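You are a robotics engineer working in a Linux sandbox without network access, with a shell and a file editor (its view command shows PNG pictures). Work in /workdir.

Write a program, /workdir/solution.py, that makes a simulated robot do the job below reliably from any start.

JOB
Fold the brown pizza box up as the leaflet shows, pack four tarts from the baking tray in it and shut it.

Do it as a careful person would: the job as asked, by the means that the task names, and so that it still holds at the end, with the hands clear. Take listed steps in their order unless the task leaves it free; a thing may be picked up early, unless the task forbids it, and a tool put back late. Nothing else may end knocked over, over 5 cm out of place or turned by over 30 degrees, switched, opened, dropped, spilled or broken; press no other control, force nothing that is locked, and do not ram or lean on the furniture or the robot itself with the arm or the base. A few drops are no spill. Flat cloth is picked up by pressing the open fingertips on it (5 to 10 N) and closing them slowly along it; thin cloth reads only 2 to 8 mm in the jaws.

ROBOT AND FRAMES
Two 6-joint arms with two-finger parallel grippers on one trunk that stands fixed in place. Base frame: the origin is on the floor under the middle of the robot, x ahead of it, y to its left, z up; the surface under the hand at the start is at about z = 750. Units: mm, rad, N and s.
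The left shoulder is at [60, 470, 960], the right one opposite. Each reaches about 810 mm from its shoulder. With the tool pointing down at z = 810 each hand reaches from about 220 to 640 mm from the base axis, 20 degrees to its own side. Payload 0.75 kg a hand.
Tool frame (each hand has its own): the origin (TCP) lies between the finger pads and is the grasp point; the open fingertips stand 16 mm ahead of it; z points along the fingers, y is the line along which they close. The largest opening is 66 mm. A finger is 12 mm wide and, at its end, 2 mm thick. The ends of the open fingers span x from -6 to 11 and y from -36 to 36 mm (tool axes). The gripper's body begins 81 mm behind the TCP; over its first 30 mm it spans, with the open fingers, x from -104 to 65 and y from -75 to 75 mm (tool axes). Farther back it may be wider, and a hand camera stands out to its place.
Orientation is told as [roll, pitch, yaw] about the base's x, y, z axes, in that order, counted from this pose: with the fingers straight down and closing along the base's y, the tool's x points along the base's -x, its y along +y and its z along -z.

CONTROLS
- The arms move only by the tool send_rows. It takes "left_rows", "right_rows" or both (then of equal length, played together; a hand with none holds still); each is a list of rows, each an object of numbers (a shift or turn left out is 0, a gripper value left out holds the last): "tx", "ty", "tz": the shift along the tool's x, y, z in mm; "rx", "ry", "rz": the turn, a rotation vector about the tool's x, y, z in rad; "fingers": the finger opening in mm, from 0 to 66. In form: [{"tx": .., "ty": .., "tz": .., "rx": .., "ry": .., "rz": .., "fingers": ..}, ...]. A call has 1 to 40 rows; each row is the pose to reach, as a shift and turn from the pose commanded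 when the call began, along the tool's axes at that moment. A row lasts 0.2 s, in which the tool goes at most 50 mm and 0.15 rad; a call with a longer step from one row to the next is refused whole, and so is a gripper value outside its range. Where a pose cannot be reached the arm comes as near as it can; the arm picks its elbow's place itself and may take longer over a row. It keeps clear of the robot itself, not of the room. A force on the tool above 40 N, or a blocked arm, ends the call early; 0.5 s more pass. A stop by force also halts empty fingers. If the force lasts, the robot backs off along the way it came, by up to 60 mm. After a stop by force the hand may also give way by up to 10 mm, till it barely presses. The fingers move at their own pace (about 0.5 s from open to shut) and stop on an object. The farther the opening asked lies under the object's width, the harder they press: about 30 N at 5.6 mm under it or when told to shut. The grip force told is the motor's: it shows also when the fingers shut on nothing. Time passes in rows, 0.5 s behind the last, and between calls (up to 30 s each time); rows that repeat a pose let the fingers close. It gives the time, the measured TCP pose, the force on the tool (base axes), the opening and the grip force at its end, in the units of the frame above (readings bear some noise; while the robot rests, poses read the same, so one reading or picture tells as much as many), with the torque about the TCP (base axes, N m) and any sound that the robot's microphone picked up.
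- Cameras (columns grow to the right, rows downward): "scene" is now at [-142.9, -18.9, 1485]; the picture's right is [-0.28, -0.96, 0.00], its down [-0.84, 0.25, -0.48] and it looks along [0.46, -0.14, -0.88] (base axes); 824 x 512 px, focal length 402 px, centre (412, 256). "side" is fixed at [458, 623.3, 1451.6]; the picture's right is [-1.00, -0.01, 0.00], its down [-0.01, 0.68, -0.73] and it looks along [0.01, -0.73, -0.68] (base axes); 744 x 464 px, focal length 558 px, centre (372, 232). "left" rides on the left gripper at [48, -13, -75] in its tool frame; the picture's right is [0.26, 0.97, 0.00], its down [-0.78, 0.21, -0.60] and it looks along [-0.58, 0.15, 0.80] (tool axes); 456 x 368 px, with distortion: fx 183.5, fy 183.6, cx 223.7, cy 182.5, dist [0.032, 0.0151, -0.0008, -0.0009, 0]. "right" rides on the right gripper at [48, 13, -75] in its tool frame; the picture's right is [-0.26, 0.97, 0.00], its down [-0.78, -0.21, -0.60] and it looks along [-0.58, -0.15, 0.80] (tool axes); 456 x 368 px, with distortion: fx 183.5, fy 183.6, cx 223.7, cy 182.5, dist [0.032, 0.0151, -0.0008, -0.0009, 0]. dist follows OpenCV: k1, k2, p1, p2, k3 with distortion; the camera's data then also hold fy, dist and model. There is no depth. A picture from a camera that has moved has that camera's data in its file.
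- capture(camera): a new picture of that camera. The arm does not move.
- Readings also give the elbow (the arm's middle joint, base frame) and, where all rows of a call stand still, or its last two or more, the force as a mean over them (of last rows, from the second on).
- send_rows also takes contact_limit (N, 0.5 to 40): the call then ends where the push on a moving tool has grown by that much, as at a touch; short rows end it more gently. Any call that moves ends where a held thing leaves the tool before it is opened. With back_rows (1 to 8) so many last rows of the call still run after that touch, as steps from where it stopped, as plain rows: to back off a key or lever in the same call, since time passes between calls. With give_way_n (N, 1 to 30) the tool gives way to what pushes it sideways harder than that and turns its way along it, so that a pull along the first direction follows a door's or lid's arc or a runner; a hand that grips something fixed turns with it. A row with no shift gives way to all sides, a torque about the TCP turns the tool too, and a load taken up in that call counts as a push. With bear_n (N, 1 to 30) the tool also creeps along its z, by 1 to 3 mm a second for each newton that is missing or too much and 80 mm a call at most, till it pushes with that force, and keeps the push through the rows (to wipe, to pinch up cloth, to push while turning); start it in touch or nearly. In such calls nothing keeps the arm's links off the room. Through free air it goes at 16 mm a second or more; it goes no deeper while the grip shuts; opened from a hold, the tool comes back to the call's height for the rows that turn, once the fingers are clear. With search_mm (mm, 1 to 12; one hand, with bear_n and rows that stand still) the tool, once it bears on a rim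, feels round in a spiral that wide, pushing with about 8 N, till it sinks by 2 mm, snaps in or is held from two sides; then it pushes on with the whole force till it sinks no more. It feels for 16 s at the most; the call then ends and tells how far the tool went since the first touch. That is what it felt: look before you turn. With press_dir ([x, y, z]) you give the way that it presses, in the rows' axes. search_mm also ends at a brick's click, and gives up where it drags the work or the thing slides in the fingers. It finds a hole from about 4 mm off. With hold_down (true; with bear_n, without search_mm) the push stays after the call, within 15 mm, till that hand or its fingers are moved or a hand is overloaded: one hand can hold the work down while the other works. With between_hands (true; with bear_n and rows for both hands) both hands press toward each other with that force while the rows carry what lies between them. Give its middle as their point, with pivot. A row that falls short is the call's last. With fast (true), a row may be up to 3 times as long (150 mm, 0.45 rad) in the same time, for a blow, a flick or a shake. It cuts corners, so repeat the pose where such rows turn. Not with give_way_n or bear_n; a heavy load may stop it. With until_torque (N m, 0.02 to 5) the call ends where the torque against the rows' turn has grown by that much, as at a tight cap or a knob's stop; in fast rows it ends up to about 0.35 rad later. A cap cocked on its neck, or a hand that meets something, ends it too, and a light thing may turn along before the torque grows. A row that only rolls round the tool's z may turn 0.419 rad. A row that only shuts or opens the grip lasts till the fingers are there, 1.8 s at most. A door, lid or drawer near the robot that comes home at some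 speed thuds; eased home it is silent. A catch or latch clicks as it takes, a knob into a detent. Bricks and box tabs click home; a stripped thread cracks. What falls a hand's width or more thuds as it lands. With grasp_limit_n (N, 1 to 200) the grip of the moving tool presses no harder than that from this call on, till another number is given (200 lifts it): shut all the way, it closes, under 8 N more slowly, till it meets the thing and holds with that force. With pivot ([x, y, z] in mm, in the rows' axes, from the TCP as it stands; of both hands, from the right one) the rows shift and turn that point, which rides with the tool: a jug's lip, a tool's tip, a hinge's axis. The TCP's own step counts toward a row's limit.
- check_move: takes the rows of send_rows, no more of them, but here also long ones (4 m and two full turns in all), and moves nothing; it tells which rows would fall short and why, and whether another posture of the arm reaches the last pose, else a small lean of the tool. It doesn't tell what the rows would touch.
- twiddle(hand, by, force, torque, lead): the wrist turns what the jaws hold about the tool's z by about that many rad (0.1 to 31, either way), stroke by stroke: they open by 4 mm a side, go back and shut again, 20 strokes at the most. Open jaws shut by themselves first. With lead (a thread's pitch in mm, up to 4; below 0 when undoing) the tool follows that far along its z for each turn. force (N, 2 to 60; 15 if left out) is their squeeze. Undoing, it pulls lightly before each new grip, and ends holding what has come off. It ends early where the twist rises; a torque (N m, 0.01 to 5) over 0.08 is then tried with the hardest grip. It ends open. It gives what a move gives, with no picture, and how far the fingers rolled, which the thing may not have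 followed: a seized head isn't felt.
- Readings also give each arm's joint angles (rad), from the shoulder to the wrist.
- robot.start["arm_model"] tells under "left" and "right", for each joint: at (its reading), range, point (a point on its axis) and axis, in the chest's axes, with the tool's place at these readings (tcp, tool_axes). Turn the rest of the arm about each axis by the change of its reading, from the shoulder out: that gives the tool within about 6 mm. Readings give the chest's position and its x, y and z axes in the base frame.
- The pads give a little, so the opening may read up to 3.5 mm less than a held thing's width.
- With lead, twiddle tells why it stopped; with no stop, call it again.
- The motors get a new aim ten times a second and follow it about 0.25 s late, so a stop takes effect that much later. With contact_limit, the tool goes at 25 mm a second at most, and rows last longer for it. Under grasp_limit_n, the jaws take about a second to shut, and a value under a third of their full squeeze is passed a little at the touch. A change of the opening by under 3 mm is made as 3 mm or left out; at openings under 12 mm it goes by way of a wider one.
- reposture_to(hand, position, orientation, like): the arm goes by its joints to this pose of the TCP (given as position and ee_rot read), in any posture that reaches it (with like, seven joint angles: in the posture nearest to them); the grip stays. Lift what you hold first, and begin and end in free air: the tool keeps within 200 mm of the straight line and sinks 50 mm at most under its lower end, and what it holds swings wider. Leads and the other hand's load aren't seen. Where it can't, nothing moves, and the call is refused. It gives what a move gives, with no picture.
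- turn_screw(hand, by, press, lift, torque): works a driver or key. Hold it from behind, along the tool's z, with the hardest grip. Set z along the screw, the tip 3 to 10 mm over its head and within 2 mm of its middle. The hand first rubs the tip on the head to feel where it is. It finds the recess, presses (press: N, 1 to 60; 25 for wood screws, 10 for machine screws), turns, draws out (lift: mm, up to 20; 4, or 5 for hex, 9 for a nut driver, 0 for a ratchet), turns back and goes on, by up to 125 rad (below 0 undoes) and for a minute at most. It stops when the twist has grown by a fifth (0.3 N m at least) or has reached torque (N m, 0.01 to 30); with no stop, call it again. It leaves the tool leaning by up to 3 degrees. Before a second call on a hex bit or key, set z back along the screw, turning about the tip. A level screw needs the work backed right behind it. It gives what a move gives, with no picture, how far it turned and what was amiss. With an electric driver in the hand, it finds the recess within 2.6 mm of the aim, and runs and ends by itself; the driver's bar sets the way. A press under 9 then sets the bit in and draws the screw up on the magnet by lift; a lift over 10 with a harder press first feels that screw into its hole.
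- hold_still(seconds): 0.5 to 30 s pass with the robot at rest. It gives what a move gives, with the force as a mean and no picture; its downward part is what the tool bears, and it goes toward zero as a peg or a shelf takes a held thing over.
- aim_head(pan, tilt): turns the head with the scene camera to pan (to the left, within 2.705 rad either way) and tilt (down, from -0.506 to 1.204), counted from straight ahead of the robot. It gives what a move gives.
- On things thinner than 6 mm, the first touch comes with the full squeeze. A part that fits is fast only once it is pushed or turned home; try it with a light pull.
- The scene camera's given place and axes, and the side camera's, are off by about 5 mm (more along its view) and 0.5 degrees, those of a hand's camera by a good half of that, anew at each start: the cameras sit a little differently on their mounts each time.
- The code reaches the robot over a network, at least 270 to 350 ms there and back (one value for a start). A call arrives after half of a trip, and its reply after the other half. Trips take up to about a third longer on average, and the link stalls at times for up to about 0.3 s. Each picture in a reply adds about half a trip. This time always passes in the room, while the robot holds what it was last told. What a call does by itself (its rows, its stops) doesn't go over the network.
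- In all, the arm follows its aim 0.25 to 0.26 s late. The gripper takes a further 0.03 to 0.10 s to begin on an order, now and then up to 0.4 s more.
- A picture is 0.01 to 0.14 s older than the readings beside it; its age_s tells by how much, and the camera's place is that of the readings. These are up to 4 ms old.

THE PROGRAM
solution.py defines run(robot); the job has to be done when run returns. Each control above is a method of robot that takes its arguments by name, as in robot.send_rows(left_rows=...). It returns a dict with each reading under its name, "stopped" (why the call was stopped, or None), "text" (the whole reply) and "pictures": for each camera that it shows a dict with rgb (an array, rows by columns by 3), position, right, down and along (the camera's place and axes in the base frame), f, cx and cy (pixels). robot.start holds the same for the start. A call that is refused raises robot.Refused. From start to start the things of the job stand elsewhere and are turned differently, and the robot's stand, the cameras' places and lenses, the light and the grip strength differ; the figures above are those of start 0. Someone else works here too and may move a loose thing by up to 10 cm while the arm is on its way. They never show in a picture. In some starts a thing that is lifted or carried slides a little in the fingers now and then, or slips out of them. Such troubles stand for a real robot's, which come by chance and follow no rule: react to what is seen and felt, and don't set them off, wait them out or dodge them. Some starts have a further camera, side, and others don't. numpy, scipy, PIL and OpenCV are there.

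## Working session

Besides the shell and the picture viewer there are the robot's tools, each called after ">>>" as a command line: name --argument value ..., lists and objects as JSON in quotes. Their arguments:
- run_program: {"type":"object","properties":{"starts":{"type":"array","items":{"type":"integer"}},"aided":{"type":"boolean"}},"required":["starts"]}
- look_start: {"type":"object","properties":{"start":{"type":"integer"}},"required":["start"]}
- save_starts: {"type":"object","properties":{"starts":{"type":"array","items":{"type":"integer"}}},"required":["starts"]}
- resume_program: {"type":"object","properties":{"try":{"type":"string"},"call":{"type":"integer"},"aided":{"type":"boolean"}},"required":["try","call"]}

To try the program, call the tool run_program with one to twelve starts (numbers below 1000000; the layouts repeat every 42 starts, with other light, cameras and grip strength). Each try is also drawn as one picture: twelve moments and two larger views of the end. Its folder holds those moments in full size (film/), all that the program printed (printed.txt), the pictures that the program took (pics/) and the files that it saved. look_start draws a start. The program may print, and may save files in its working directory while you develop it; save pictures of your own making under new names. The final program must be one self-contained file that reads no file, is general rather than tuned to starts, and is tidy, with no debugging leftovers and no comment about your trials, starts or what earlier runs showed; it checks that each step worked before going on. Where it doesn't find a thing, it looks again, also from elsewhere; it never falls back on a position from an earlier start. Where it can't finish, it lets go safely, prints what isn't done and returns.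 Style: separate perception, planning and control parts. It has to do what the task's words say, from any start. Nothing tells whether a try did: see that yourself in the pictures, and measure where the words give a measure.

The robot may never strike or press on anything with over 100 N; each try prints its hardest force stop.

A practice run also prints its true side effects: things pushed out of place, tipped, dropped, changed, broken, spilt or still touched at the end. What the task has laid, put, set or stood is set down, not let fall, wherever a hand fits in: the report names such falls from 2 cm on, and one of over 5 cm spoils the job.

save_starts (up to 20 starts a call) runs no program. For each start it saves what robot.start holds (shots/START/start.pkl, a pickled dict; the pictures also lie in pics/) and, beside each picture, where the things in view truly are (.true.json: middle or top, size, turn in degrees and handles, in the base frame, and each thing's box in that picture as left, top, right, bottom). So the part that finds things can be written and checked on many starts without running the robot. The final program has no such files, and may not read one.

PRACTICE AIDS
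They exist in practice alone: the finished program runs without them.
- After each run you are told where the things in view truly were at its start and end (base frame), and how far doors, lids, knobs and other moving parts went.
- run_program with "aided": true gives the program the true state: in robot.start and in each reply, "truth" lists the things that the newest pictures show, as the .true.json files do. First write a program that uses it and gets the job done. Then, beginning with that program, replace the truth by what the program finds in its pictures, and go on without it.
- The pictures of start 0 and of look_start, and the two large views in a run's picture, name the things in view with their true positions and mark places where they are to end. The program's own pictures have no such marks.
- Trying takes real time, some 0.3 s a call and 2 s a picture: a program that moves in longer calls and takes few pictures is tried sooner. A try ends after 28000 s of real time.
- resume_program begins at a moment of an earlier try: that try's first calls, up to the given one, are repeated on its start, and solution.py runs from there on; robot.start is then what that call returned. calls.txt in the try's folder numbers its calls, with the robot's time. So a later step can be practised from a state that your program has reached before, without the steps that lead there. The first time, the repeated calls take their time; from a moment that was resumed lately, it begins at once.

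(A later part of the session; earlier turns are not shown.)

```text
Setback: the right arm was short of its goal.
Setback: the right arm was short of its goal.
Setback: the right arm was short of its goal.
Stopped because the right arm was short of its goal. Not done: finding the box, folding the sides, folding the ears, creasing the front wall, rolling the front wall over, raising the back wall, folding the lid, packing the tarts, shutting the box.

start 23: the program ran to its end; ended at 664 s after 270 calls; force stops 1, the hardest at 40 N; side effects: tart box right side is still touched; picture: runs/079_start23/film.png
truly, at the start (base frame, mm): brown pizza box middle [430.0, -298.0, 751.0], turned -163.0 degrees; tart middle [455.0, 122.0, 764.0], turned 34.0 degrees; brown pizza box inside top [431.0, -299.0, 753.0], turned -163.0 degrees; tart middle [378.0, 87.0, 764.0], turned -66.0 degrees; tart middle [413.0, 10.0, 764.0], turned -16.0 degrees; tart middle [489.0, 45.0, 764.0], turned 84.0 degrees; brown pizza box right front ear middle [290.0, -219.0, 751.0], turned to -0.0 degrees (shut 90.0, open 0.0); brown pizza box front wall middle [396.0, -187.0, 751.0], turned to -0.0 degrees (shut 90.0, open 0.0); brown pizza box wall top middle [387.0, -161.0, 751.0], turned to -0.0 degrees (shut 90.0, open 0.0); brown pizza box right side middle [325.0, -331.0, 751.0], turned to 0.0 degrees (shut 90.0, open 0.0); brown pizza box inner wall middle [379.0, -136.0, 751.0], turned to 0.0 degrees (shut 90.0, open 0.0); baking tray middle [434.0, 66.0, 754.0], turned -66.0 degrees; brown pizza box left front ear middle [500.0, -153.0, 751.0], turned to -0.0 degrees (shut 90.0, open 0.0); brown pizza box left side middle [536.0, -265.0, 751.0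], turned to 0.0 degrees (shut 90.0, open 0.0); brown pizza box right back ear middle [359.0, -441.0, 751.0], turned to 0.0 degrees (shut 90.0, open 0.0); brown pizza box back wall middle [465.0, -408.0, 751.0], turned to -0.0 degrees (shut 90.0, open 0.0)
truly, at the end (base frame, mm): brown pizza box middle [306.0, -320.0, 758.0], turned 136.0 degrees; tart middle [455.0, 122.0, 764.0], turned 34.0 degrees; brown pizza box inside top [305.0, -321.0, 759.0], turned 136.0 degrees; tart middle [378.0, 87.0, 764.0], turned -66.0 degrees; tart middle [413.0, 10.0, 764.0], turned -16.0 degrees; tart middle [489.0, 45.0, 764.0], turned 84.0 degrees; red towel middle [416.0, 390.0, 771.0], its own corners [[446.0, 441.0, 751.0], [460.0, 327.0, 751.0], [414.0, 352.0, 787.0], [389.0, 496.0, 751.0]], 27% lying open; brown pizza box left back ear middle [285.0, -430.0, 784.0], turned to 84.1 degrees (shut 90.0, open 0.0); brown pizza box left lid wing middle [223.0, -556.0, 737.0], turned to 0.1 degrees (shut 90.0, open 0.0); brown pizza box left side middle [366.0, -383.0, 793.0], turned to 79.8 degrees (shut 90.0, open 0.0); brown pizza box back wall middle [227.0, -404.0, 744.0], turned to -1.8 degrees (shut 90.0, open 0.0); brown pizza box lid middle [153.0, -484.0, 725.0], turned to -1.7 degrees (shut 90.0, open 0.0); brown pizza box right back ear middle [197.0, -344.0, 764.0], turned to 83.9 degrees (shut 90.0, open 0.0); brown pizza box lid flap middle [83.0, -560.0, 706.0], turned to 0.1 degrees (shut 90.0, open 0.0); brown pizza box left front ear middle [447.0, -298.0, 807.0], turned to -1.0 degrees (shut 90.0, open 0.0); brown pizza box right lid wing middle [80.0, -416.0, 711.0], turned to 0.2 degrees (shut 90.0, open 0.0)
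truly, parts that move: brown pizza box right front ear turns from 90 (shut) to 0 (open) degrees: -0 at the start, -26 to 103.5 on the way, 47.9 at the end; brown pizza box front wall turns from 90 (shut) to 0 (open) degrees: -0 at the start, -0 to 0.6 on the way, 0.4 at the end; brown pizza box wall top turns from 90 (shut) to 0 (open) degrees: -0 at the start, -0 to -0 on the way, 0 at the end; brown pizza box right side turns from 90 (shut) to 0 (open) degrees: 0 at the start, 0 to 145.5 on the way, 88 at the end; brown pizza box inner wall turns from 90 (shut) to 0 (open) degrees: 0 at the start, 0 to 0 on the way, 0 at the end; brown pizza box left front ear turns from 90 (shut) to 0 (open) degrees: -0 at the start, -2.3 to 0.2 on the way, -1 at the end; brown pizza box left side turns from 90 (shut) to 0 (open) degrees: 0 at the start, 0 to 136 on the way, 79.8 at the end; brown pizza box right back ear turns from 90 (shut) to 0 (open) degrees: 0 at the start, -26 to 144.9 on the way, 83.9 at the end
Setback: the right arm was stopped in row 23 (right hand): the force on the tool passed its limit at 40 N (the readings are from after the stop); the commanded pose is now the measured one.
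Setback: the box is not where it was expected.
Setback: the box is not where it was expected.
Setback: the box is not where it was expected.
Setback: the box is not where it was expected.
Setback: the box is not where it was expected.
Setback: the box is not where it was expected.
Setback: the box is not where it was expected.
Setback: the box is not where it was expected.
Stopped because the box is not where it was expected. Not done: folding the ears, creasing the front wall, rolling the front wall over, raising the back wall, folding the lid, packing the tarts, shutting the box.

start 24: the program ran to its end; ended at 1624 s after 670 calls; force stops 0; side effects: none; picture: runs/079_start24/film.png
truly, at the start (base frame, mm): brown pizza box middle [474.0, -240.0, 751.0], turned -155.0 degrees; tart middle [576.0, 134.0, 764.0], turned 104.0 degrees; brown pizza box inside top [475.0, -242.0, 753.0], turned -155.0 degrees; tart middle [458.0, 136.0, 764.0], turned -46.0 degrees; tart middle [518.0, 194.0, 764.0], turned 54.0 degrees; tart middle [516.0, 76.0, 764.0], turned 4.0 degrees; brown pizza box right front ear middle [324.0, -182.0, 751.0], turned to -0.0 degrees (shut 90.0, open 0.0); brown pizza box wall top middle [413.0, -111.0, 751.0], turned to -0.0 degrees (shut 90.0, open 0.0); brown pizza box inner wall middle [401.0, -87.0, 751.0], turned to 0.0 degrees (shut 90.0, open 0.0); brown pizza box front wall middle [425.0, -136.0, 751.0], turned to -0.0 degrees (shut 90.0, open 0.0); brown pizza box right side middle [374.0, -288.0, 751.0], turned to 0.0 degrees (shut 90.0, open 0.0); baking tray middle [517.0, 135.0, 754.0], turned -46.0 degrees; brown pizza box left front ear middle [524.0, -87.0, 751.0], turned to -0.0 degrees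 (shut 90.0, open 0.0); brown pizza box left side middle [574.0, -193.0, 751.0], turned to 0.0 degrees (shut 90.0, open 0.0); brown pizza box right back ear middle [424.0, -392.0, 751.0], turned to 0.0 degrees (shut 90.0, open 0.0); brown pizza box back wall middle [524.0, -345.0, 751.0], turned to -0.0 degrees (shut 90.0, open 0.0)
truly, at the end (base frame, mm): brown pizza box middle [357.0, -211.0, 751.0], turned 178.0 degrees; tart middle [324.0, -239.0, 763.0], turned -25.0 degrees; brown pizza box inside top [357.0, -212.0, 753.0], turned 178.0 degrees; tart middle [382.0, -239.0, 763.0], turned 10.0 degrees; tart middle [389.0, -176.0, 763.0], turned 69.0 degrees; tart middle [328.0, -174.0, 763.0], turned 20.0 degrees; red towel middle [416.0, 440.0, 771.0], its own corners [[446.0, 491.0, 751.0], [460.0, 377.0, 751.0], [414.0, 402.0, 787.0], [389.0, 546.0, 751.0]], 27% lying open; brown pizza box right back ear middle [295.0, -297.0, 775.0], turned to 89.4 degrees (shut 90.0, open 0.0); brown pizza box back wall middle [355.0, -303.0, 776.0], turned to 87.5 degrees (shut 90.0, open 0.0); brown pizza box left back ear middle [415.0, -301.0, 776.0], turned to 89.4 degrees (shut 90.0, open 0.0); baking tray middle [517.0, 135.0, 754.0], turned -46.0 degrees; brown pizza box lid middle [357.0, -218.0, 796.0], turned to 94.7 degrees (shut 90.0, open 0.0)
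truly, parts that move: brown pizza box right front ear turns from 90 (shut) to 0 (open) degrees: -0 at the start, -5.4 to 145.1 on the way, 89.6 at the end; brown pizza box wall top turns from 90 (shut) to 0 (open) degrees: -0 at the start, -0.2 to 95.1 on the way, 92.2 at the end; brown pizza box inner wall turns from 90 (shut) to 0 (open) degrees: 0 at the start, -0.1 to 155 on the way, 88.3 at the end; brown pizza box front wall turns from 90 (shut) to 0 (open) degrees: -0 at the start, -0.4 to 90.6 on the way, 89.5 at the end; brown pizza box right side turns from 90 (shut) to 0 (open) degrees: 0 at the start, 0 to 137.1 on the way, 90.1 at the end; brown pizza box left front ear turns from 90 (shut) to 0 (open) degrees: -0 at the start, -4.7 to 145.8 on the way, 89.6 at the end; brown pizza box left side turns from 90 (shut) to 0 (open) degrees: 0 at the start, 0 to 137.8 on the way, 89.6 at the end; brown pizza box right back ear turns from 90 (shut) to 0 (open) degrees: 0 at the start, -5.4 to 148.1 on the way, 89.4 at the end
Setback: a tart is not where it was seen.
The box is folded, packed with four tarts and shut.

start 25: the program ran to its end; ended at 649 s after 245 calls; force stops 0; side effects: none; picture: runs/079_start25/film.png
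truly, at the start (base frame, mm): brown pizza box middle [513.0, -271.0, 751.0], turned 178.0 degrees; tart middle [557.0, 89.0, 764.0], turned 121.0 degrees; brown pizza box inside top [513.0, -273.0, 753.0], turned 178.0 degrees; tart middle [517.0, 16.0, 764.0], turned 21.0 degrees; tart middle [443.0, 57.0, 764.0], turned -29.0 degrees; tart middle [484.0, 130.0, 764.0], turned 71.0 degrees; brown pizza box right side middle [402.0, -267.0, 751.0], turned to 0.0 degrees (shut 90.0, open 0.0); baking tray middle [500.0, 73.0, 754.0], turned -29.0 degrees; brown pizza box right back ear middle [398.0, -382.0, 751.0], turned to 0.0 degrees (shut 90.0, open 0.0); brown pizza box right front ear middle [407.0, -150.0, 751.0], turned to -0.0 degrees (shut 90.0, open 0.0); brown pizza box front wall middle [517.0, -155.0, 751.0], turned to -0.0 degrees (shut 90.0, open 0.0); brown pizza box back wall middle [509.0, -387.0, 751.0], turned to -0.0 degrees (shut 90.0, open 0.0); brown pizza box wall top middle [518.0, -128.0, 751.0], turned to -0.0 degrees (shut 90.0, open 0.0); brown pizza box inner wall middle [519.0, -101.0, 751.0], turned to 0.0 degrees (shut 90.0, open 0.0); brown pizza box left side middle [624.0, -275.0, 751.0], turned to 0.0 degrees (shut 90.0, open 0.0); brown pizza box right lid wing middle [404.0, -497.0, 751.0], turned to 0.0 degrees (shut 90.0, open 0.0)
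truly, at the end (base frame, mm): brown pizza box middle [487.0, -289.0, 751.0], turned -179.0 degrees; tart middle [557.0, 89.0, 764.0], turned 121.0 degrees; brown pizza box inside top [487.0, -291.0, 753.0], turned -179.0 degrees; tart middle [517.0, 16.0, 764.0], turned 21.0 degrees; tart middle [443.0, 57.0, 764.0], turned -29.0 degrees; tart middle [484.0, 130.0, 764.0], turned 71.0 degrees; red towel middle [466.0, 390.0, 771.0], its own corners [[496.0, 440.0, 751.0], [510.0, 327.0, 751.0], [464.0, 352.0, 787.0], [439.0, 496.0, 751.0]], 27% lying open; brown pizza box right lid wing middle [389.0, -520.0, 752.0], turned to 0.2 degrees (shut 90.0, open 0.0); brown pizza box lid flap middle [491.0, -622.0, 752.0], turned to 0.0 degrees (shut 90.0, open 0.0); brown pizza box right back ear middle [427.0, -381.0, 778.0], turned to 82.9 degrees (shut 90.0, open 0.0); brown pizza box lid middle [490.0, -516.0, 752.0], turned to -0.0 degrees (shut 90.0, open 0.0); brown pizza box back wall middle [489.0, -405.0, 752.0], turned to 0.0 degrees (shut 90.0, open 0.0); brown pizza box right side middle [399.0, -290.0, 776.0], turned to 85.2 degrees (shut 90.0, open 0.0); brown pizza box left back ear middle [551.0, -380.0, 778.0], turned to 83.3 degrees (shut 90.0, open 0.0); brown pizza box left lid wing middle [590.0, -518.0, 752.0], turned to 0.1 degrees (shut 90.0, open 0.0)
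truly, parts that move: brown pizza box right side turns from 90 (shut) to 0 (open) degrees: 0 at the start, 0 to 145.7 on the way, 85.2 at the end; brown pizza box right back ear turns from 90 (shut) to 0 (open) degrees: 0 at the start, -26.6 to 142.7 on the way, 82.9 at the end; brown pizza box right front ear turns from 90 (shut) to 0 (open) degrees: -0 at the start, -26.6 to 147.8 on the way, 86 at the end; brown pizza box front wall turns from 90 (shut) to 0 (open) degrees: -0 at the start, -0 to 0.3 on the way, 0.3 at the end; brown pizza box back wall turns from 90 (shut) to 0 (open) degrees: -0 at the start, -0.1 to 0.2 on the way, 0 at the end; brown pizza box wall top turns from 90 (shut) to 0 (open) degrees: -0 at the start, -0 to -0 on the way, 0 at the end; brown pizza box inner wall turns from 90 (shut) to 0 (open) degrees: 0 at the start, 0 to 0 on the way, 0 at the end; brown pizza box left side turns from 90 (shut) to 0 (open) degrees: 0 at the start, 0 to 142 on the way, 83.9 at the end
Setback: a pose is out of the right arm's reach.
Setback: a pose is out of the right arm's reach.
Setback: a pose is out of the right arm's reach.
Setback: a pose is out of the right arm's reach.
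Setback: a pose is out of the right arm's reach.
Setback: a pose is out of the right arm's reach.
Setback: a pose is out of the right arm's reach.
Setback: a pose is out of the right arm's reach.
Stopped because a pose is out of the right arm's reach. Not done: folding the ears, creasing the front wall, rolling the front wall over, raising the back wall, folding the lid, packing the tarts, shutting the box.

start 26: the program ran to its end; ended at 1545 s after 645 calls; force stops 0; side effects: none; picture: runs/079_start26/film.png
truly, at the start (base frame, mm): brown pizza box middle [349.0, -212.0, 751.0], turned -175.0 degrees; tart middle [395.0, 207.0, 764.0], turned 159.0 degrees; brown pizza box inside top [349.0, -214.0, 753.0], turned -175.0 degrees; tart middle [364.0, 129.0, 764.0], turned -101.0 degrees; tart middle [316.0, 238.0, 764.0], turned -151.0 degrees; tart middle [286.0, 159.0, 764.0], turned -51.0 degrees; brown pizza box front wall middle [338.0, -97.0, 751.0], turned to -0.0 degrees (shut 90.0, open 0.0); brown pizza box wall top middle [335.0, -69.0, 751.0], turned to -0.0 degrees (shut 90.0, open 0.0); brown pizza box inner wall middle [333.0, -43.0, 751.0], turned to 0.0 degrees (shut 90.0, open 0.0); brown pizza box left front ear middle [448.0, -84.0, 751.0], turned to -0.0 degrees (shut 90.0, open 0.0); brown pizza box right front ear middle [228.0, -105.0, 751.0], turned to -0.0 degrees (shut 90.0, open 0.0); brown pizza box left side middle [459.0, -201.0, 751.0], turned to 0.0 degrees (shut 90.0, open 0.0); baking tray middle [340.0, 183.0, 754.0], turned 159.0 degrees; brown pizza box right side middle [239.0, -222.0, 751.0], turned to 0.0 degrees (shut 90.0, open 0.0); brown pizza box back wall middle [360.0, -327.0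, 751.0], turned to -0.0 degrees (shut 90.0, open 0.0); brown pizza box left back ear middle [470.0, -316.0, 751.0], turned to 0.0 degrees (shut 90.0, open 0.0)
truly, at the end (base frame, mm): brown pizza box middle [353.0, -198.0, 751.0], turned 178.0 degrees; tart middle [320.0, -224.0, 763.0], turned -65.0 degrees; brown pizza box inside top [353.0, -200.0, 753.0], turned 178.0 degrees; tart middle [381.0, -226.0, 763.0], turned -36.0 degrees; tart middle [387.0, -162.0, 763.0], turned -177.0 degrees; tart middle [324.0, -162.0, 763.0], turned 128.0 degrees; red towel middle [316.0, 490.0, 771.0], its own corners [[346.0, 541.0, 751.0], [360.0, 427.0, 751.0], [314.0, 452.0, 787.0], [289.0, 596.0, 751.0]], 27% lying open; baking tray middle [340.0, 183.0, 754.0], turned 159.0 degrees; brown pizza box right back ear middle [290.0, -284.0, 775.0], turned to 89.5 degrees (shut 90.0, open 0.0); brown pizza box back wall middle [349.0, -291.0, 776.0], turned to 87.5 degrees (shut 90.0, open 0.0); brown pizza box left back ear middle [409.0, -289.0, 776.0], turned to 89.4 degrees (shut 90.0, open 0.0); square bowl middle [730.0, 321.0, 922.0], turned -84.0 degrees
truly, parts that move: brown pizza box front wall turns from 90 (shut) to 0 (open) degrees: -0 at the start, -0.2 to 90.6 on the way, 89.5 at the end; brown pizza box wall top turns from 90 (shut) to 0 (open) degrees: -0 at the start, -0.4 to 95.1 on the way, 91.7 at the end; brown pizza box inner wall turns from 90 (shut) to 0 (open) degrees: 0 at the start, 0 to 155.2 on the way, 88.8 at the end; brown pizza box left front ear turns from 90 (shut) to 0 (open) degrees: -0 at the start, -6.9 to 146.8 on the way, 89.6 at the end; brown pizza box right front ear turns from 90 (shut) to 0 (open) degrees: -0 at the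 start, -15.7 to 144.5 on the way, 89.6 at the end; brown pizza box left side turns from 90 (shut) to 0 (open) degrees: 0 at the start, 0 to 137.8 on the way, 89.6 at the end; brown pizza box right side turns from 90 (shut) to 0 (open) degrees: 0 at the start, 0 to 141.9 on the way, 90.6 at the end; brown pizza box back wall turns from 90 (shut) to 0 (open) degrees: -0 at the start, -1.9 to 90.5 on the way, 87.5 at the end
The box is folded, packed with four tarts and shut.

start 27: the program ran to its end; ended at 1649 s after 674 calls; force stops 0; side effects: none; picture: runs/079_start27/film.png
truly, at the start (base frame, mm): brown pizza box middle [396.0, -201.0, 751.0], turned 161.0 degrees; tart middle [385.0, 120.0, 764.0], turned -67.0 degrees; brown pizza box inside top [395.0, -203.0, 753.0], turned 161.0 degrees; tart middle [436.0, 187.0, 764.0], turned -167.0 degrees; tart middle [503.0, 136.0, 764.0], turned 143.0 degrees; tart middle [452.0, 69.0, 764.0], turned -117.0 degrees; brown pizza box right side middle [292.0, -165.0, 751.0], turned to 0.0 degrees (shut 90.0, open 0.0); baking tray middle [444.0, 128.0, 754.0], turned 143.0 degrees; brown pizza box back wall middle [358.0, -311.0, 751.0], turned to -0.0 degrees (shut 90.0, open 0.0); brown pizza box right back ear middle [254.0, -274.0, 751.0], turned to 0.0 degrees (shut 90.0, open 0.0); brown pizza box front wall middle [434.0, -92.0, 751.0], turned to -0.0 degrees (shut 90.0, open 0.0); brown pizza box left side middle [501.0, -238.0, 751.0], turned to 0.0 degrees (shut 90.0, open 0.0); brown pizza box right front ear middle [330.0, -54.0, 751.0], turned to -0.0 degrees (shut 90.0, open 0.0); brown pizza box wall top middle [443.0, -66.0, 751.0], turned to -0.0 degrees (shut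 90.0, open 0.0); brown pizza box left back ear middle [462.0, -347.0, 751.0], turned to 0.0 degrees (shut 90.0, open 0.0); brown pizza box inner wall middle [452.0, -41.0, 751.0], turned to 0.0 degrees (shut 90.0, open 0.0)
truly, at the end (base frame, mm): brown pizza box middle [365.0, -203.0, 751.0], turned 176.0 degrees; tart middle [332.0, -227.0, 763.0], turned -142.0 degrees; brown pizza box inside top [365.0, -204.0, 753.0], turned 176.0 degrees; tart middle [391.0, -228.0, 763.0], turned 0.0 degrees; tart middle [399.0, -167.0, 763.0], turned 109.0 degrees; tart middle [338.0, -164.0, 763.0], turned 160.0 degrees; red towel middle [366.0, 440.0, 771.0], its own corners [[396.0, 491.0, 751.0], [410.0, 377.0, 751.0], [364.0, 402.0, 787.0], [339.0, 546.0, 751.0]], 27% lying open; brown pizza box right back ear middle [300.0, -287.0, 776.0], turned to 89.4 degrees (shut 90.0, open 0.0); brown pizza box back wall middle [359.0, -295.0, 776.0], turned to 87.5 degrees (shut 90.0, open 0.0); baking tray middle [444.0, 128.0, 754.0], turned 143.0 degrees; brown pizza box left back ear middle [419.0, -295.0, 776.0], turned to 89.4 degrees (shut 90.0, open 0.0)
truly, parts that move: brown pizza box right side turns from 90 (shut) to 0 (open) degrees: 0 at the start, 0 to 142.8 on the way, 89.9 at the end; brown pizza box back wall turns from 90 (shut) to 0 (open) degrees: -0 at the start, -3 to 90.5 on the way, 87.5 at the end; brown pizza box right back ear turns from 90 (shut) to 0 (open) degrees: 0 at the start, -18.7 to 146.2 on the way, 89.4 at the end; brown pizza box front wall turns from 90 (shut) to 0 (open) degrees: -0 at the start, -0.7 to 90.6 on the way, 89.4 at the end; brown pizza box left side turns from 90 (shut) to 0 (open) degrees: 0 at the start, 0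 to 137.5 on the way, 89.5 at the end; brown pizza box right front ear turns from 90 (shut) to 0 (open) degrees: -0 at the start, -18.7 to 144.1 on the way, 89.6 at the end; brown pizza box wall top turns from 90 (shut) to 0 (open) degrees: -0 at the start, -0.1 to 95.1 on the way, 91.9 at the end; brown pizza box left back ear turns from 90 (shut) to 0 (open) degrees: 0 at the start, -4.5 to 144 on the way, 89.4 at the end
The box is folded, packed with four tarts and shut.

start 28: the program ran to its end; ended at 1433 s after 586 calls; force stops 0; side effects: none; picture: runs/079_start28/film.png
truly, at the start (base frame, mm): brown pizza box middle [346.0, -267.0, 751.0], turned -169.0 degrees; tart middle [450.0, 19.0, 764.0], turned 168.0 degrees; brown pizza box inside top [347.0, -268.0, 753.0], turned -169.0 degrees; tart middle [482.0, 97.0, 764.0], turned -142.0 degrees; tart middle [560.0, 65.0, 764.0], turned 118.0 degrees; tart middle [528.0, -13.0, 764.0], turned 68.0 degrees; brown pizza box front wall middle [324.0, -153.0, 751.0], turned to -0.0 degrees (shut 90.0, open 0.0); brown pizza box left side middle [455.0, -246.0, 751.0], turned to 0.0 degrees (shut 90.0, open 0.0); brown pizza box wall top middle [319.0, -126.0, 751.0], turned to -0.0 degrees (shut 90.0, open 0.0); brown pizza box right side middle [238.0, -288.0, 751.0], turned to 0.0 degrees (shut 90.0, open 0.0); brown pizza box left front ear middle [432.0, -130.0, 751.0], turned to -0.0 degrees (shut 90.0, open 0.0); brown pizza box inner wall middle [314.0, -100.0, 751.0], turned to 0.0 degrees (shut 90.0, open 0.0); brown pizza box right front ear middle [215.0, -173.0, 751.0], turned to -0.0 degrees (shut 90.0, open 0.0); brown pizza box back wall middle [369.0,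 -380.0, 751.0], turned to -0.0 degrees (shut 90.0, open 0.0); brown pizza box left back ear middle [477.0, -359.0, 751.0], turned to 0.0 degrees (shut 90.0, open 0.0); brown pizza box right back ear middle [260.0, -401.0, 751.0], turned to 0.0 degrees (shut 90.0, open 0.0)
truly, at the end (base frame, mm): brown pizza box middle [355.0, -212.0, 751.0], turned 175.0 degrees; tart middle [322.0, -236.0, 763.0], turned 142.0 degrees; brown pizza box inside top [355.0, -214.0, 753.0], turned 175.0 degrees; tart middle [378.0, -239.0, 763.0], turned 130.0 degrees; tart middle [391.0, -176.0, 763.0], turned -175.0 degrees; tart middle [329.0, -173.0, 763.0], turned 83.0 degrees; red towel middle [366.0, 390.0, 771.0], its own corners [[396.0, 441.0, 751.0], [410.0, 327.0, 751.0], [364.0, 352.0, 787.0], [339.0, 496.0, 751.0]], 27% lying open; brown pizza box back wall middle [347.0, -305.0, 776.0], turned to 87.4 degrees (shut 90.0, open 0.0); brown pizza box right back ear middle [288.0, -296.0, 775.0], turned to 89.4 degrees (shut 90.0, open 0.0); brown pizza box left back ear middle [407.0, -305.0, 776.0], turned to 89.4 degrees (shut 90.0, open 0.0); brown pizza box lid middle [354.0, -219.0, 798.0], turned to 93.3 degrees (shut 90.0, open 0.0)
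truly, parts that move: brown pizza box front wall turns from 90 (shut) to 0 (open) degrees: -0 at the start, -0.3 to 90.6 on the way, 89.4 at the end; brown pizza box left side turns from 90 (shut) to 0 (open) degrees: 0 at the start, 0 to 139.6 on the way, 89.5 at the end; brown pizza box wall top turns from 90 (shut) to 0 (open) degrees: -0 at the start, -0.2 to 95.1 on the way, 92.4 at the end; brown pizza box right side turns from 90 (shut) to 0 (open) degrees: 0 at the start, 0 to 143.1 on the way, 90.4 at the end; brown pizza box left front ear turns from 90 (shut) to 0 (open) degrees: -0 at the start, -7.3 to 143.9 on the way, 89.6 at the end; brown pizza box inner wall turns from 90 (shut) to 0 (open) degrees: 0 at the start, -0.1 to 155.6 on the way, 86.9 at the end; brown pizza box right front ear turns from 90 (shut) to 0 (open) degrees: -0 at the start, -19.3 to 140.9 on the way, 89.6 at the end; brown pizza box back wall turns from 90 (shut) to 0 (open) degrees: -0 at the start, -0.6 to 90.5 on the way, 87.4 at the end
The box is folded, packed with four tarts and shut.

start 29: the program ran to its end; ended at 1751 s after 726 calls; force stops 0; side effects: none; picture: runs/079_start29/film.png
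truly, at the start (base frame, mm): brown pizza box middle [449.0, -225.0, 751.0], turned 175.0 degrees; tart middle [372.0, 142.0, 764.0], turned -151.0 degrees; brown pizza box inside top [449.0, -226.0, 753.0], turned 175.0 degrees; tart middle [420.0, 33.0, 764.0], turned -101.0 degrees; tart middle [450.0, 112.0, 764.0], turned 159.0 degrees; tart middle [342.0, 64.0, 764.0], turned -51.0 degrees; baking tray middle [396.0, 88.0, 754.0], turned 159.0 degrees; brown pizza box inner wall middle [463.0, -55.0, 751.0], turned to 0.0 degrees (shut 90.0, open 0.0); brown pizza box wall top middle [461.0, -82.0, 751.0], turned to -0.0 degrees (shut 90.0, open 0.0); brown pizza box right front ear middle [349.0, -99.0, 751.0], turned to -0.0 degrees (shut 90.0, open 0.0); red towel middle [366.0, 390.0, 771.0], its own corners [[396.0, 441.0, 751.0], [410.0, 327.0, 751.0], [364.0, 352.0, 787.0], [339.0, 496.0, 751.0]], 27% lying open; brown pizza box front wall middle [459.0, -109.0, 751.0], turned to -0.0 degrees (shut 90.0, open 0.0); brown pizza box right side middle [339.0, -216.0, 751.0], turned to 0.0 degrees (shut 90.0, open 0.0); brown pizza box left front ear middle [569.0, -117.0, 751.0], turned to -0.0 degrees (shut 90.0, open 0.0); brown pizza box right back ear middle [330.0, -331.0, 751.0], turned to 0.0 degrees (shut 90.0, open 0.0); brown pizza box back wall middle [440.0, -340.0, 751.0], turned to -0.0 degrees (shut 90.0, open 0.0)
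truly, at the end (base frame, mm): brown pizza box middle [356.0, -211.0, 751.0], turned 179.0 degrees; tart middle [323.0, -239.0, 763.0], turned -69.0 degrees; brown pizza box inside top [356.0, -213.0, 753.0], turned 179.0 degrees; tart middle [385.0, -242.0, 763.0], turned -63.0 degrees; tart middle [390.0, -174.0, 763.0], turned -178.0 degrees; tart middle [329.0, -173.0, 763.0], turned 128.0 degrees; red towel middle [366.0, 390.0, 771.0], its own corners [[396.0, 441.0, 751.0], [410.0, 327.0, 751.0], [364.0, 352.0, 787.0], [339.0, 496.0, 751.0]], 27% lying open; brown pizza box right back ear middle [296.0, -299.0, 776.0], turned to 89.4 degrees (shut 90.0, open 0.0); brown pizza box back wall middle [355.0, -304.0, 776.0], turned to 87.4 degrees (shut 90.0, open 0.0); brown pizza box left back ear middle [415.0, -300.0, 776.0], turned to 89.4 degrees (shut 90.0, open 0.0); baking tray middle [396.0, 88.0, 754.0], turned 159.0 degrees
truly, parts that move: brown pizza box inner wall turns from 90 (shut) to 0 (open) degrees: 0 at the start, 0 to 148.6 on the way, 87.2 at the end; brown pizza box wall top turns from 90 (shut) to 0 (open) degrees: -0 at the start, -0 to 95.1 on the way, 92.1 at the end; brown pizza box right front ear turns from 90 (shut) to 0 (open) degrees: -0 at the start, -21.1 to 142 on the way, 89.6 at the end; brown pizza box front wall turns from 90 (shut) to 0 (open) degrees: -0 at the start, -0.3 to 90.6 on the way, 89.4 at the end; brown pizza box right side turns from 90 (shut) to 0 (open) degrees: 0 at the start, 0 to 143.7 on the way, 89.5 at the end; brown pizza box left front ear turns from 90 (shut) to 0 (open) degrees: -0 at the start, -5.7 to 146.5 on the way, 89.6 at the end; brown pizza box right back ear turns from 90 (shut)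 to 0 (open) degrees: 0 at the start, -21.1 to 146.4 on the way, 89.4 at the end; brown pizza box back wall turns from 90 (shut) to 0 (open) degrees: -0 at the start, -2.6 to 90.5 on the way, 87.4 at the end
The box is folded, packed with four tarts and shut.

start 30: the program ran to its end; ended at 1575 s after 641 calls; force stops 0; side effects: none; picture: runs/079_start30/film.png
truly, at the start (base frame, mm): brown pizza box middle [475.0, -316.0, 751.0], turned -175.0 degrees; tart middle [397.0, 14.0, 764.0], turned 122.0 degrees; brown pizza box inside top [475.0, -318.0, 753.0], turned -175.0 degrees; tart middle [475.0, 46.0, 764.0], turned 172.0 degrees; tart middle [507.0, -31.0, 764.0], turned 72.0 degrees; tart middle [429.0, -64.0, 764.0], turned 22.0 degrees; baking tray middle [452.0, -9.0, 754.0], turned 22.0 degrees; brown pizza box inner wall middle [461.0, -146.0, 751.0], turned to 0.0 degrees (shut 90.0, open 0.0); brown pizza box wall top middle [463.0, -173.0, 751.0], turned to -0.0 degrees (shut 90.0, open 0.0); brown pizza box right front ear middle [355.0, -208.0, 751.0], turned to -0.0 degrees (shut 90.0, open 0.0); brown pizza box front wall middle [465.0, -200.0, 751.0], turned to -0.0 degrees (shut 90.0, open 0.0); brown pizza box right back ear middle [375.0, -440.0, 751.0], turned to 0.0 degrees (shut 90.0, open 0.0); brown pizza box right side middle [365.0, -325.0, 751.0], turned to 0.0 degrees (shut 90.0, open 0.0); brown pizza box back wall middle [485.0, -431.0, 751.0], turned to -0.0 degrees (shut 90.0, open 0.0); brown pizza box right lid wing middle [394.0, -553.0, 751.0], turned to 0.0 degrees (shut 90.0, open 0.0); brown pizza box left front ear middle [575.0, -190.0, 751.0], turned to -0.0 degrees (shut 90.0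, open 0.0)
truly, at the end (base frame, mm): brown pizza box middle [389.0, -219.0, 751.0], turned 175.0 degrees; tart middle [355.0, -244.0, 763.0], turned 14.0 degrees; tart middle [419.0, -252.0, 763.0], turned -163.0 degrees; tart middle [420.0, -189.0, 763.0], turned 51.0 degrees; tart middle [357.0, -186.0, 763.0], turned 148.0 degrees; red towel middle [466.0, 340.0, 771.0], its own corners [[496.0, 391.0, 751.0], [510.0, 277.0, 751.0], [464.0, 302.0, 787.0], [439.0, 446.0, 751.0]], 27% lying open; brown pizza box right back ear middle [322.0, -303.0, 775.0], turned to 89.4 degrees (shut 90.0, open 0.0); brown pizza box back wall middle [381.0, -312.0, 776.0], turned to 87.5 degrees (shut 90.0, open 0.0); brown pizza box left back ear middle [441.0, -313.0, 776.0], turned to 89.5 degrees (shut 90.0, open 0.0); brown pizza box lid middle [389.0, -227.0, 797.0], turned to 94.2 degrees (shut 90.0, open 0.0)
truly, parts that move: brown pizza box inner wall turns from 90 (shut) to 0 (open) degrees: 0 at the start, 0 to 150 on the way, 91.5 at the end; brown pizza box wall top turns from 90 (shut) to 0 (open) degrees: -0 at the start, -0.1 to 95.1 on the way, 88.1 at the end; brown pizza box right front ear turns from 90 (shut) to 0 (open) degrees: -0 at the start, -23 to 149.7 on the way, 89.6 at the end; brown pizza box front wall turns from 90 (shut) to 0 (open) degrees: -0 at the start, -0.3 to 90.6 on the way, 89.4 at the end; brown pizza box right back ear turns from 90 (shut) to 0 (open) degrees: 0 at the start, -23 to 138.6 on the way, 89.4 at the end; brown pizza box right side turns from 90 (shut) to 0 (open) degrees: 0 at the start, 0 to 144.4 on the way, 90 at the end; brown pizza box back wall turns from 90 (shut) to 0 (open) degrees: -0 at the start,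 -1.3 to 90.5 on the way, 87.5 at the end; brown pizza box right lid wing turns from 90 (shut) to 0 (open) degrees: 0 at the start, 0 to 150 on the way, 87.8 at the end
Setback: the right arm was short of its goal.
The box is folded, packed with four tarts and shut.

start 31: the program ran to its end; ended at 1675 s after 674 calls; force stops 0; side effects: none; picture: runs/079_start31/film.png
truly, at the start (base frame, mm): brown pizza box middle [406.0, -250.0, 751.0], turned 160.0 degrees; tart middle [334.0, 27.0, 764.0], turned -77.0 degrees; brown pizza box inside top [405.0, -251.0, 753.0], turned 160.0 degrees; tart middle [247.0, 107.0, 764.0], turned -127.0 degrees; tart middle [250.0, 23.0, 764.0], turned -27.0 degrees; tart middle [331.0, 111.0, 764.0], turned -177.0 degrees; baking tray middle [290.0, 67.0, 754.0], turned -177.0 degrees; brown pizza box right side middle [301.0, -212.0, 751.0], turned to 0.0 degrees (shut 90.0, open 0.0); brown pizza box front wall middle [445.0, -141.0, 751.0], turned to -0.0 degrees (shut 90.0, open 0.0); brown pizza box wall top middle [454.0, -115.0, 751.0], turned to -0.0 degrees (shut 90.0, open 0.0); brown pizza box right front ear middle [341.0, -102.0, 751.0], turned to -0.0 degrees (shut 90.0, open 0.0); brown pizza box left side middle [510.0, -287.0, 751.0], turned to 0.0 degrees (shut 90.0, open 0.0); brown pizza box back wall middle [366.0, -359.0, 751.0], turned to -0.0 degrees (shut 90.0, open 0.0); brown pizza box inner wall middle [463.0, -90.0, 751.0], turned to 0.0 degrees (shut 90.0, open 0.0); brown pizza box right back ear middle [263.0, -321.0, 751.0], turned to 0.0 degrees (shut 90.0, open 0.0); brown pizza box left front ear middle [549.0, -177.0, 751.0], turned to -0.0 degrees (shut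 90.0, open 0.0)
truly, at the end (base frame, mm): brown pizza box middle [348.0, -204.0, 751.0], turned 178.0 degrees; tart middle [319.0, -228.0, 763.0], turned -53.0 degrees; brown pizza box inside top [348.0, -206.0, 753.0], turned 178.0 degrees; tart middle [374.0, -234.0, 763.0], turned -5.0 degrees; tart middle [380.0, -172.0, 763.0], turned -151.0 degrees; tart middle [319.0, -166.0, 763.0], turned 149.0 degrees; red towel middle [316.0, 390.0, 771.0], its own corners [[346.0, 441.0, 751.0], [360.0, 327.0, 751.0], [314.0, 352.0, 787.0], [289.0, 496.0, 751.0]], 27% lying open; brown pizza box right back ear middle [285.0, -290.0, 776.0], turned to 89.4 degrees (shut 90.0, open 0.0); brown pizza box back wall middle [344.0, -296.0, 776.0], turned to 87.5 degrees (shut 90.0, open 0.0); brown pizza box left back ear middle [404.0, -295.0, 776.0], turned to 89.4 degrees (shut 90.0, open 0.0); baking tray middle [290.0, 67.0, 754.0], turned -177.0 degrees; square bowl middle [730.0, 334.0, 922.0], turned -85.0 degrees
truly, parts that move: brown pizza box right side turns from 90 (shut) to 0 (open) degrees: 0 at the start, 0 to 146.6 on the way, 89.6 at the end; brown pizza box front wall turns from 90 (shut) to 0 (open) degrees: -0 at the start, -1.7 to 90.6 on the way, 89.4 at the end; brown pizza box wall top turns from 90 (shut) to 0 (open) degrees: -0 at the start, -0.1 to 95 on the way, 92.2 at the end; brown pizza box right front ear turns from 90 (shut) to 0 (open) degrees: -0 at the start, -27.9 to 143.9 on the way, 89.6 at the end; brown pizza box left side turns from 90 (shut) to 0 (open) degrees: 0 at the start, 0 to 141.3 on the way, 89.6 at the end; brown pizza box back wall turns from 90 (shut) to 0 (open) degrees: -0 at the start, -0.9 to 90.5 on the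 way, 87.5 at the end; brown pizza box inner wall turns from 90 (shut) to 0 (open) degrees: 0 at the start, -0.1 to 154.9 on the way, 87.6 at the end; brown pizza box right back ear turns from 90 (shut) to 0 (open) degrees: 0 at the start, -27.9 to 146.4 on the way, 89.4 at the end
Setback: a tart is not where it was seen.
The box is folded, packed with four tarts and shut.
```

```bash
cd /workdir; for d in runs/079_*; do echo "--- $d"; cut -c1-150 $d/printed.txt; done
```

```text
--- runs/079_start20
Setback: the right arm was stopped in row 11 (right hand): the force on the tool passed its limit at 40 N (the readings are from after the stop); the 
Setback: the box is not where it was expected.
Setback: the box is not where it was expected.
Setback: the box is not where it was expected.
The box is folded, packed with four tarts and shut.
--- runs/079_start21
The box is folded, packed with four tarts and shut.
--- runs/079_start22
Setback: the right arm was short of its goal.
Setback: the right arm was short of its goal.
Setback: the right arm was short of its goal.
Setback: the right arm was short of its goal.
Setback: the right arm was short of its goal.
Setback: the right arm was short of its goal.
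Setback: the right arm was short of its goal.
Setback: the right arm was short of its goal.
Stopped because the right arm was short of its goal. Not done: finding the box, folding the sides, folding the ears, creasing the front wall, rolling 
--- runs/079_start23
Setback: the right arm was stopped in row 23 (right hand): the force on the tool passed its limit at 40 N (the readings are from after the stop); the 
Setback: the box is not where it was expected.
Setback: the box is not where it was expected.
Setback: the box is not where it was expected.
Setback: the box is not where it was expected.
Setback: the box is not where it was expected.
Setback: the box is not where it was expected.
Setback: the box is not where it was expected.
Setback: the box is not where it was expected.
Stopped because the box is not where it was expected. Not done: folding the ears, creasing the front wall, rolling the front wall over, raising the ba
--- runs/079_start24
Setback: a tart is not where it was seen.
The box is folded, packed with four tarts and shut.
--- runs/079_start25
Setback: a pose is out of the right arm's reach.
Setback: a pose is out of the right arm's reach.
Setback: a pose is out of the right arm's reach.
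Setback: a pose is out of the right arm's reach.
Setback: a pose is out of the right arm's reach.
Setback: a pose is out of the right arm's reach.
Setback: a pose is out of the right arm's reach.
Setback: a pose is out of the right arm's reach.
Stopped because a pose is out of the right arm's reach. Not done: folding the ears, creasing the front wall, rolling the front wall over, raising the 
--- runs/079_start26
The box is folded, packed with four tarts and shut.
--- runs/079_start27
The box is folded, packed with four tarts and shut.
--- runs/079_start28
The box is folded, packed with four tarts and shut.
--- runs/079_start29
The box is folded, packed with four tarts and shut.
--- runs/079_start30
Setback: the right arm was short of its goal.
The box is folded, packed with four tarts and shut.
--- runs/079_start31
Setback: a tart is not where it was seen.
The box is folded, packed with four tarts and shut.
```

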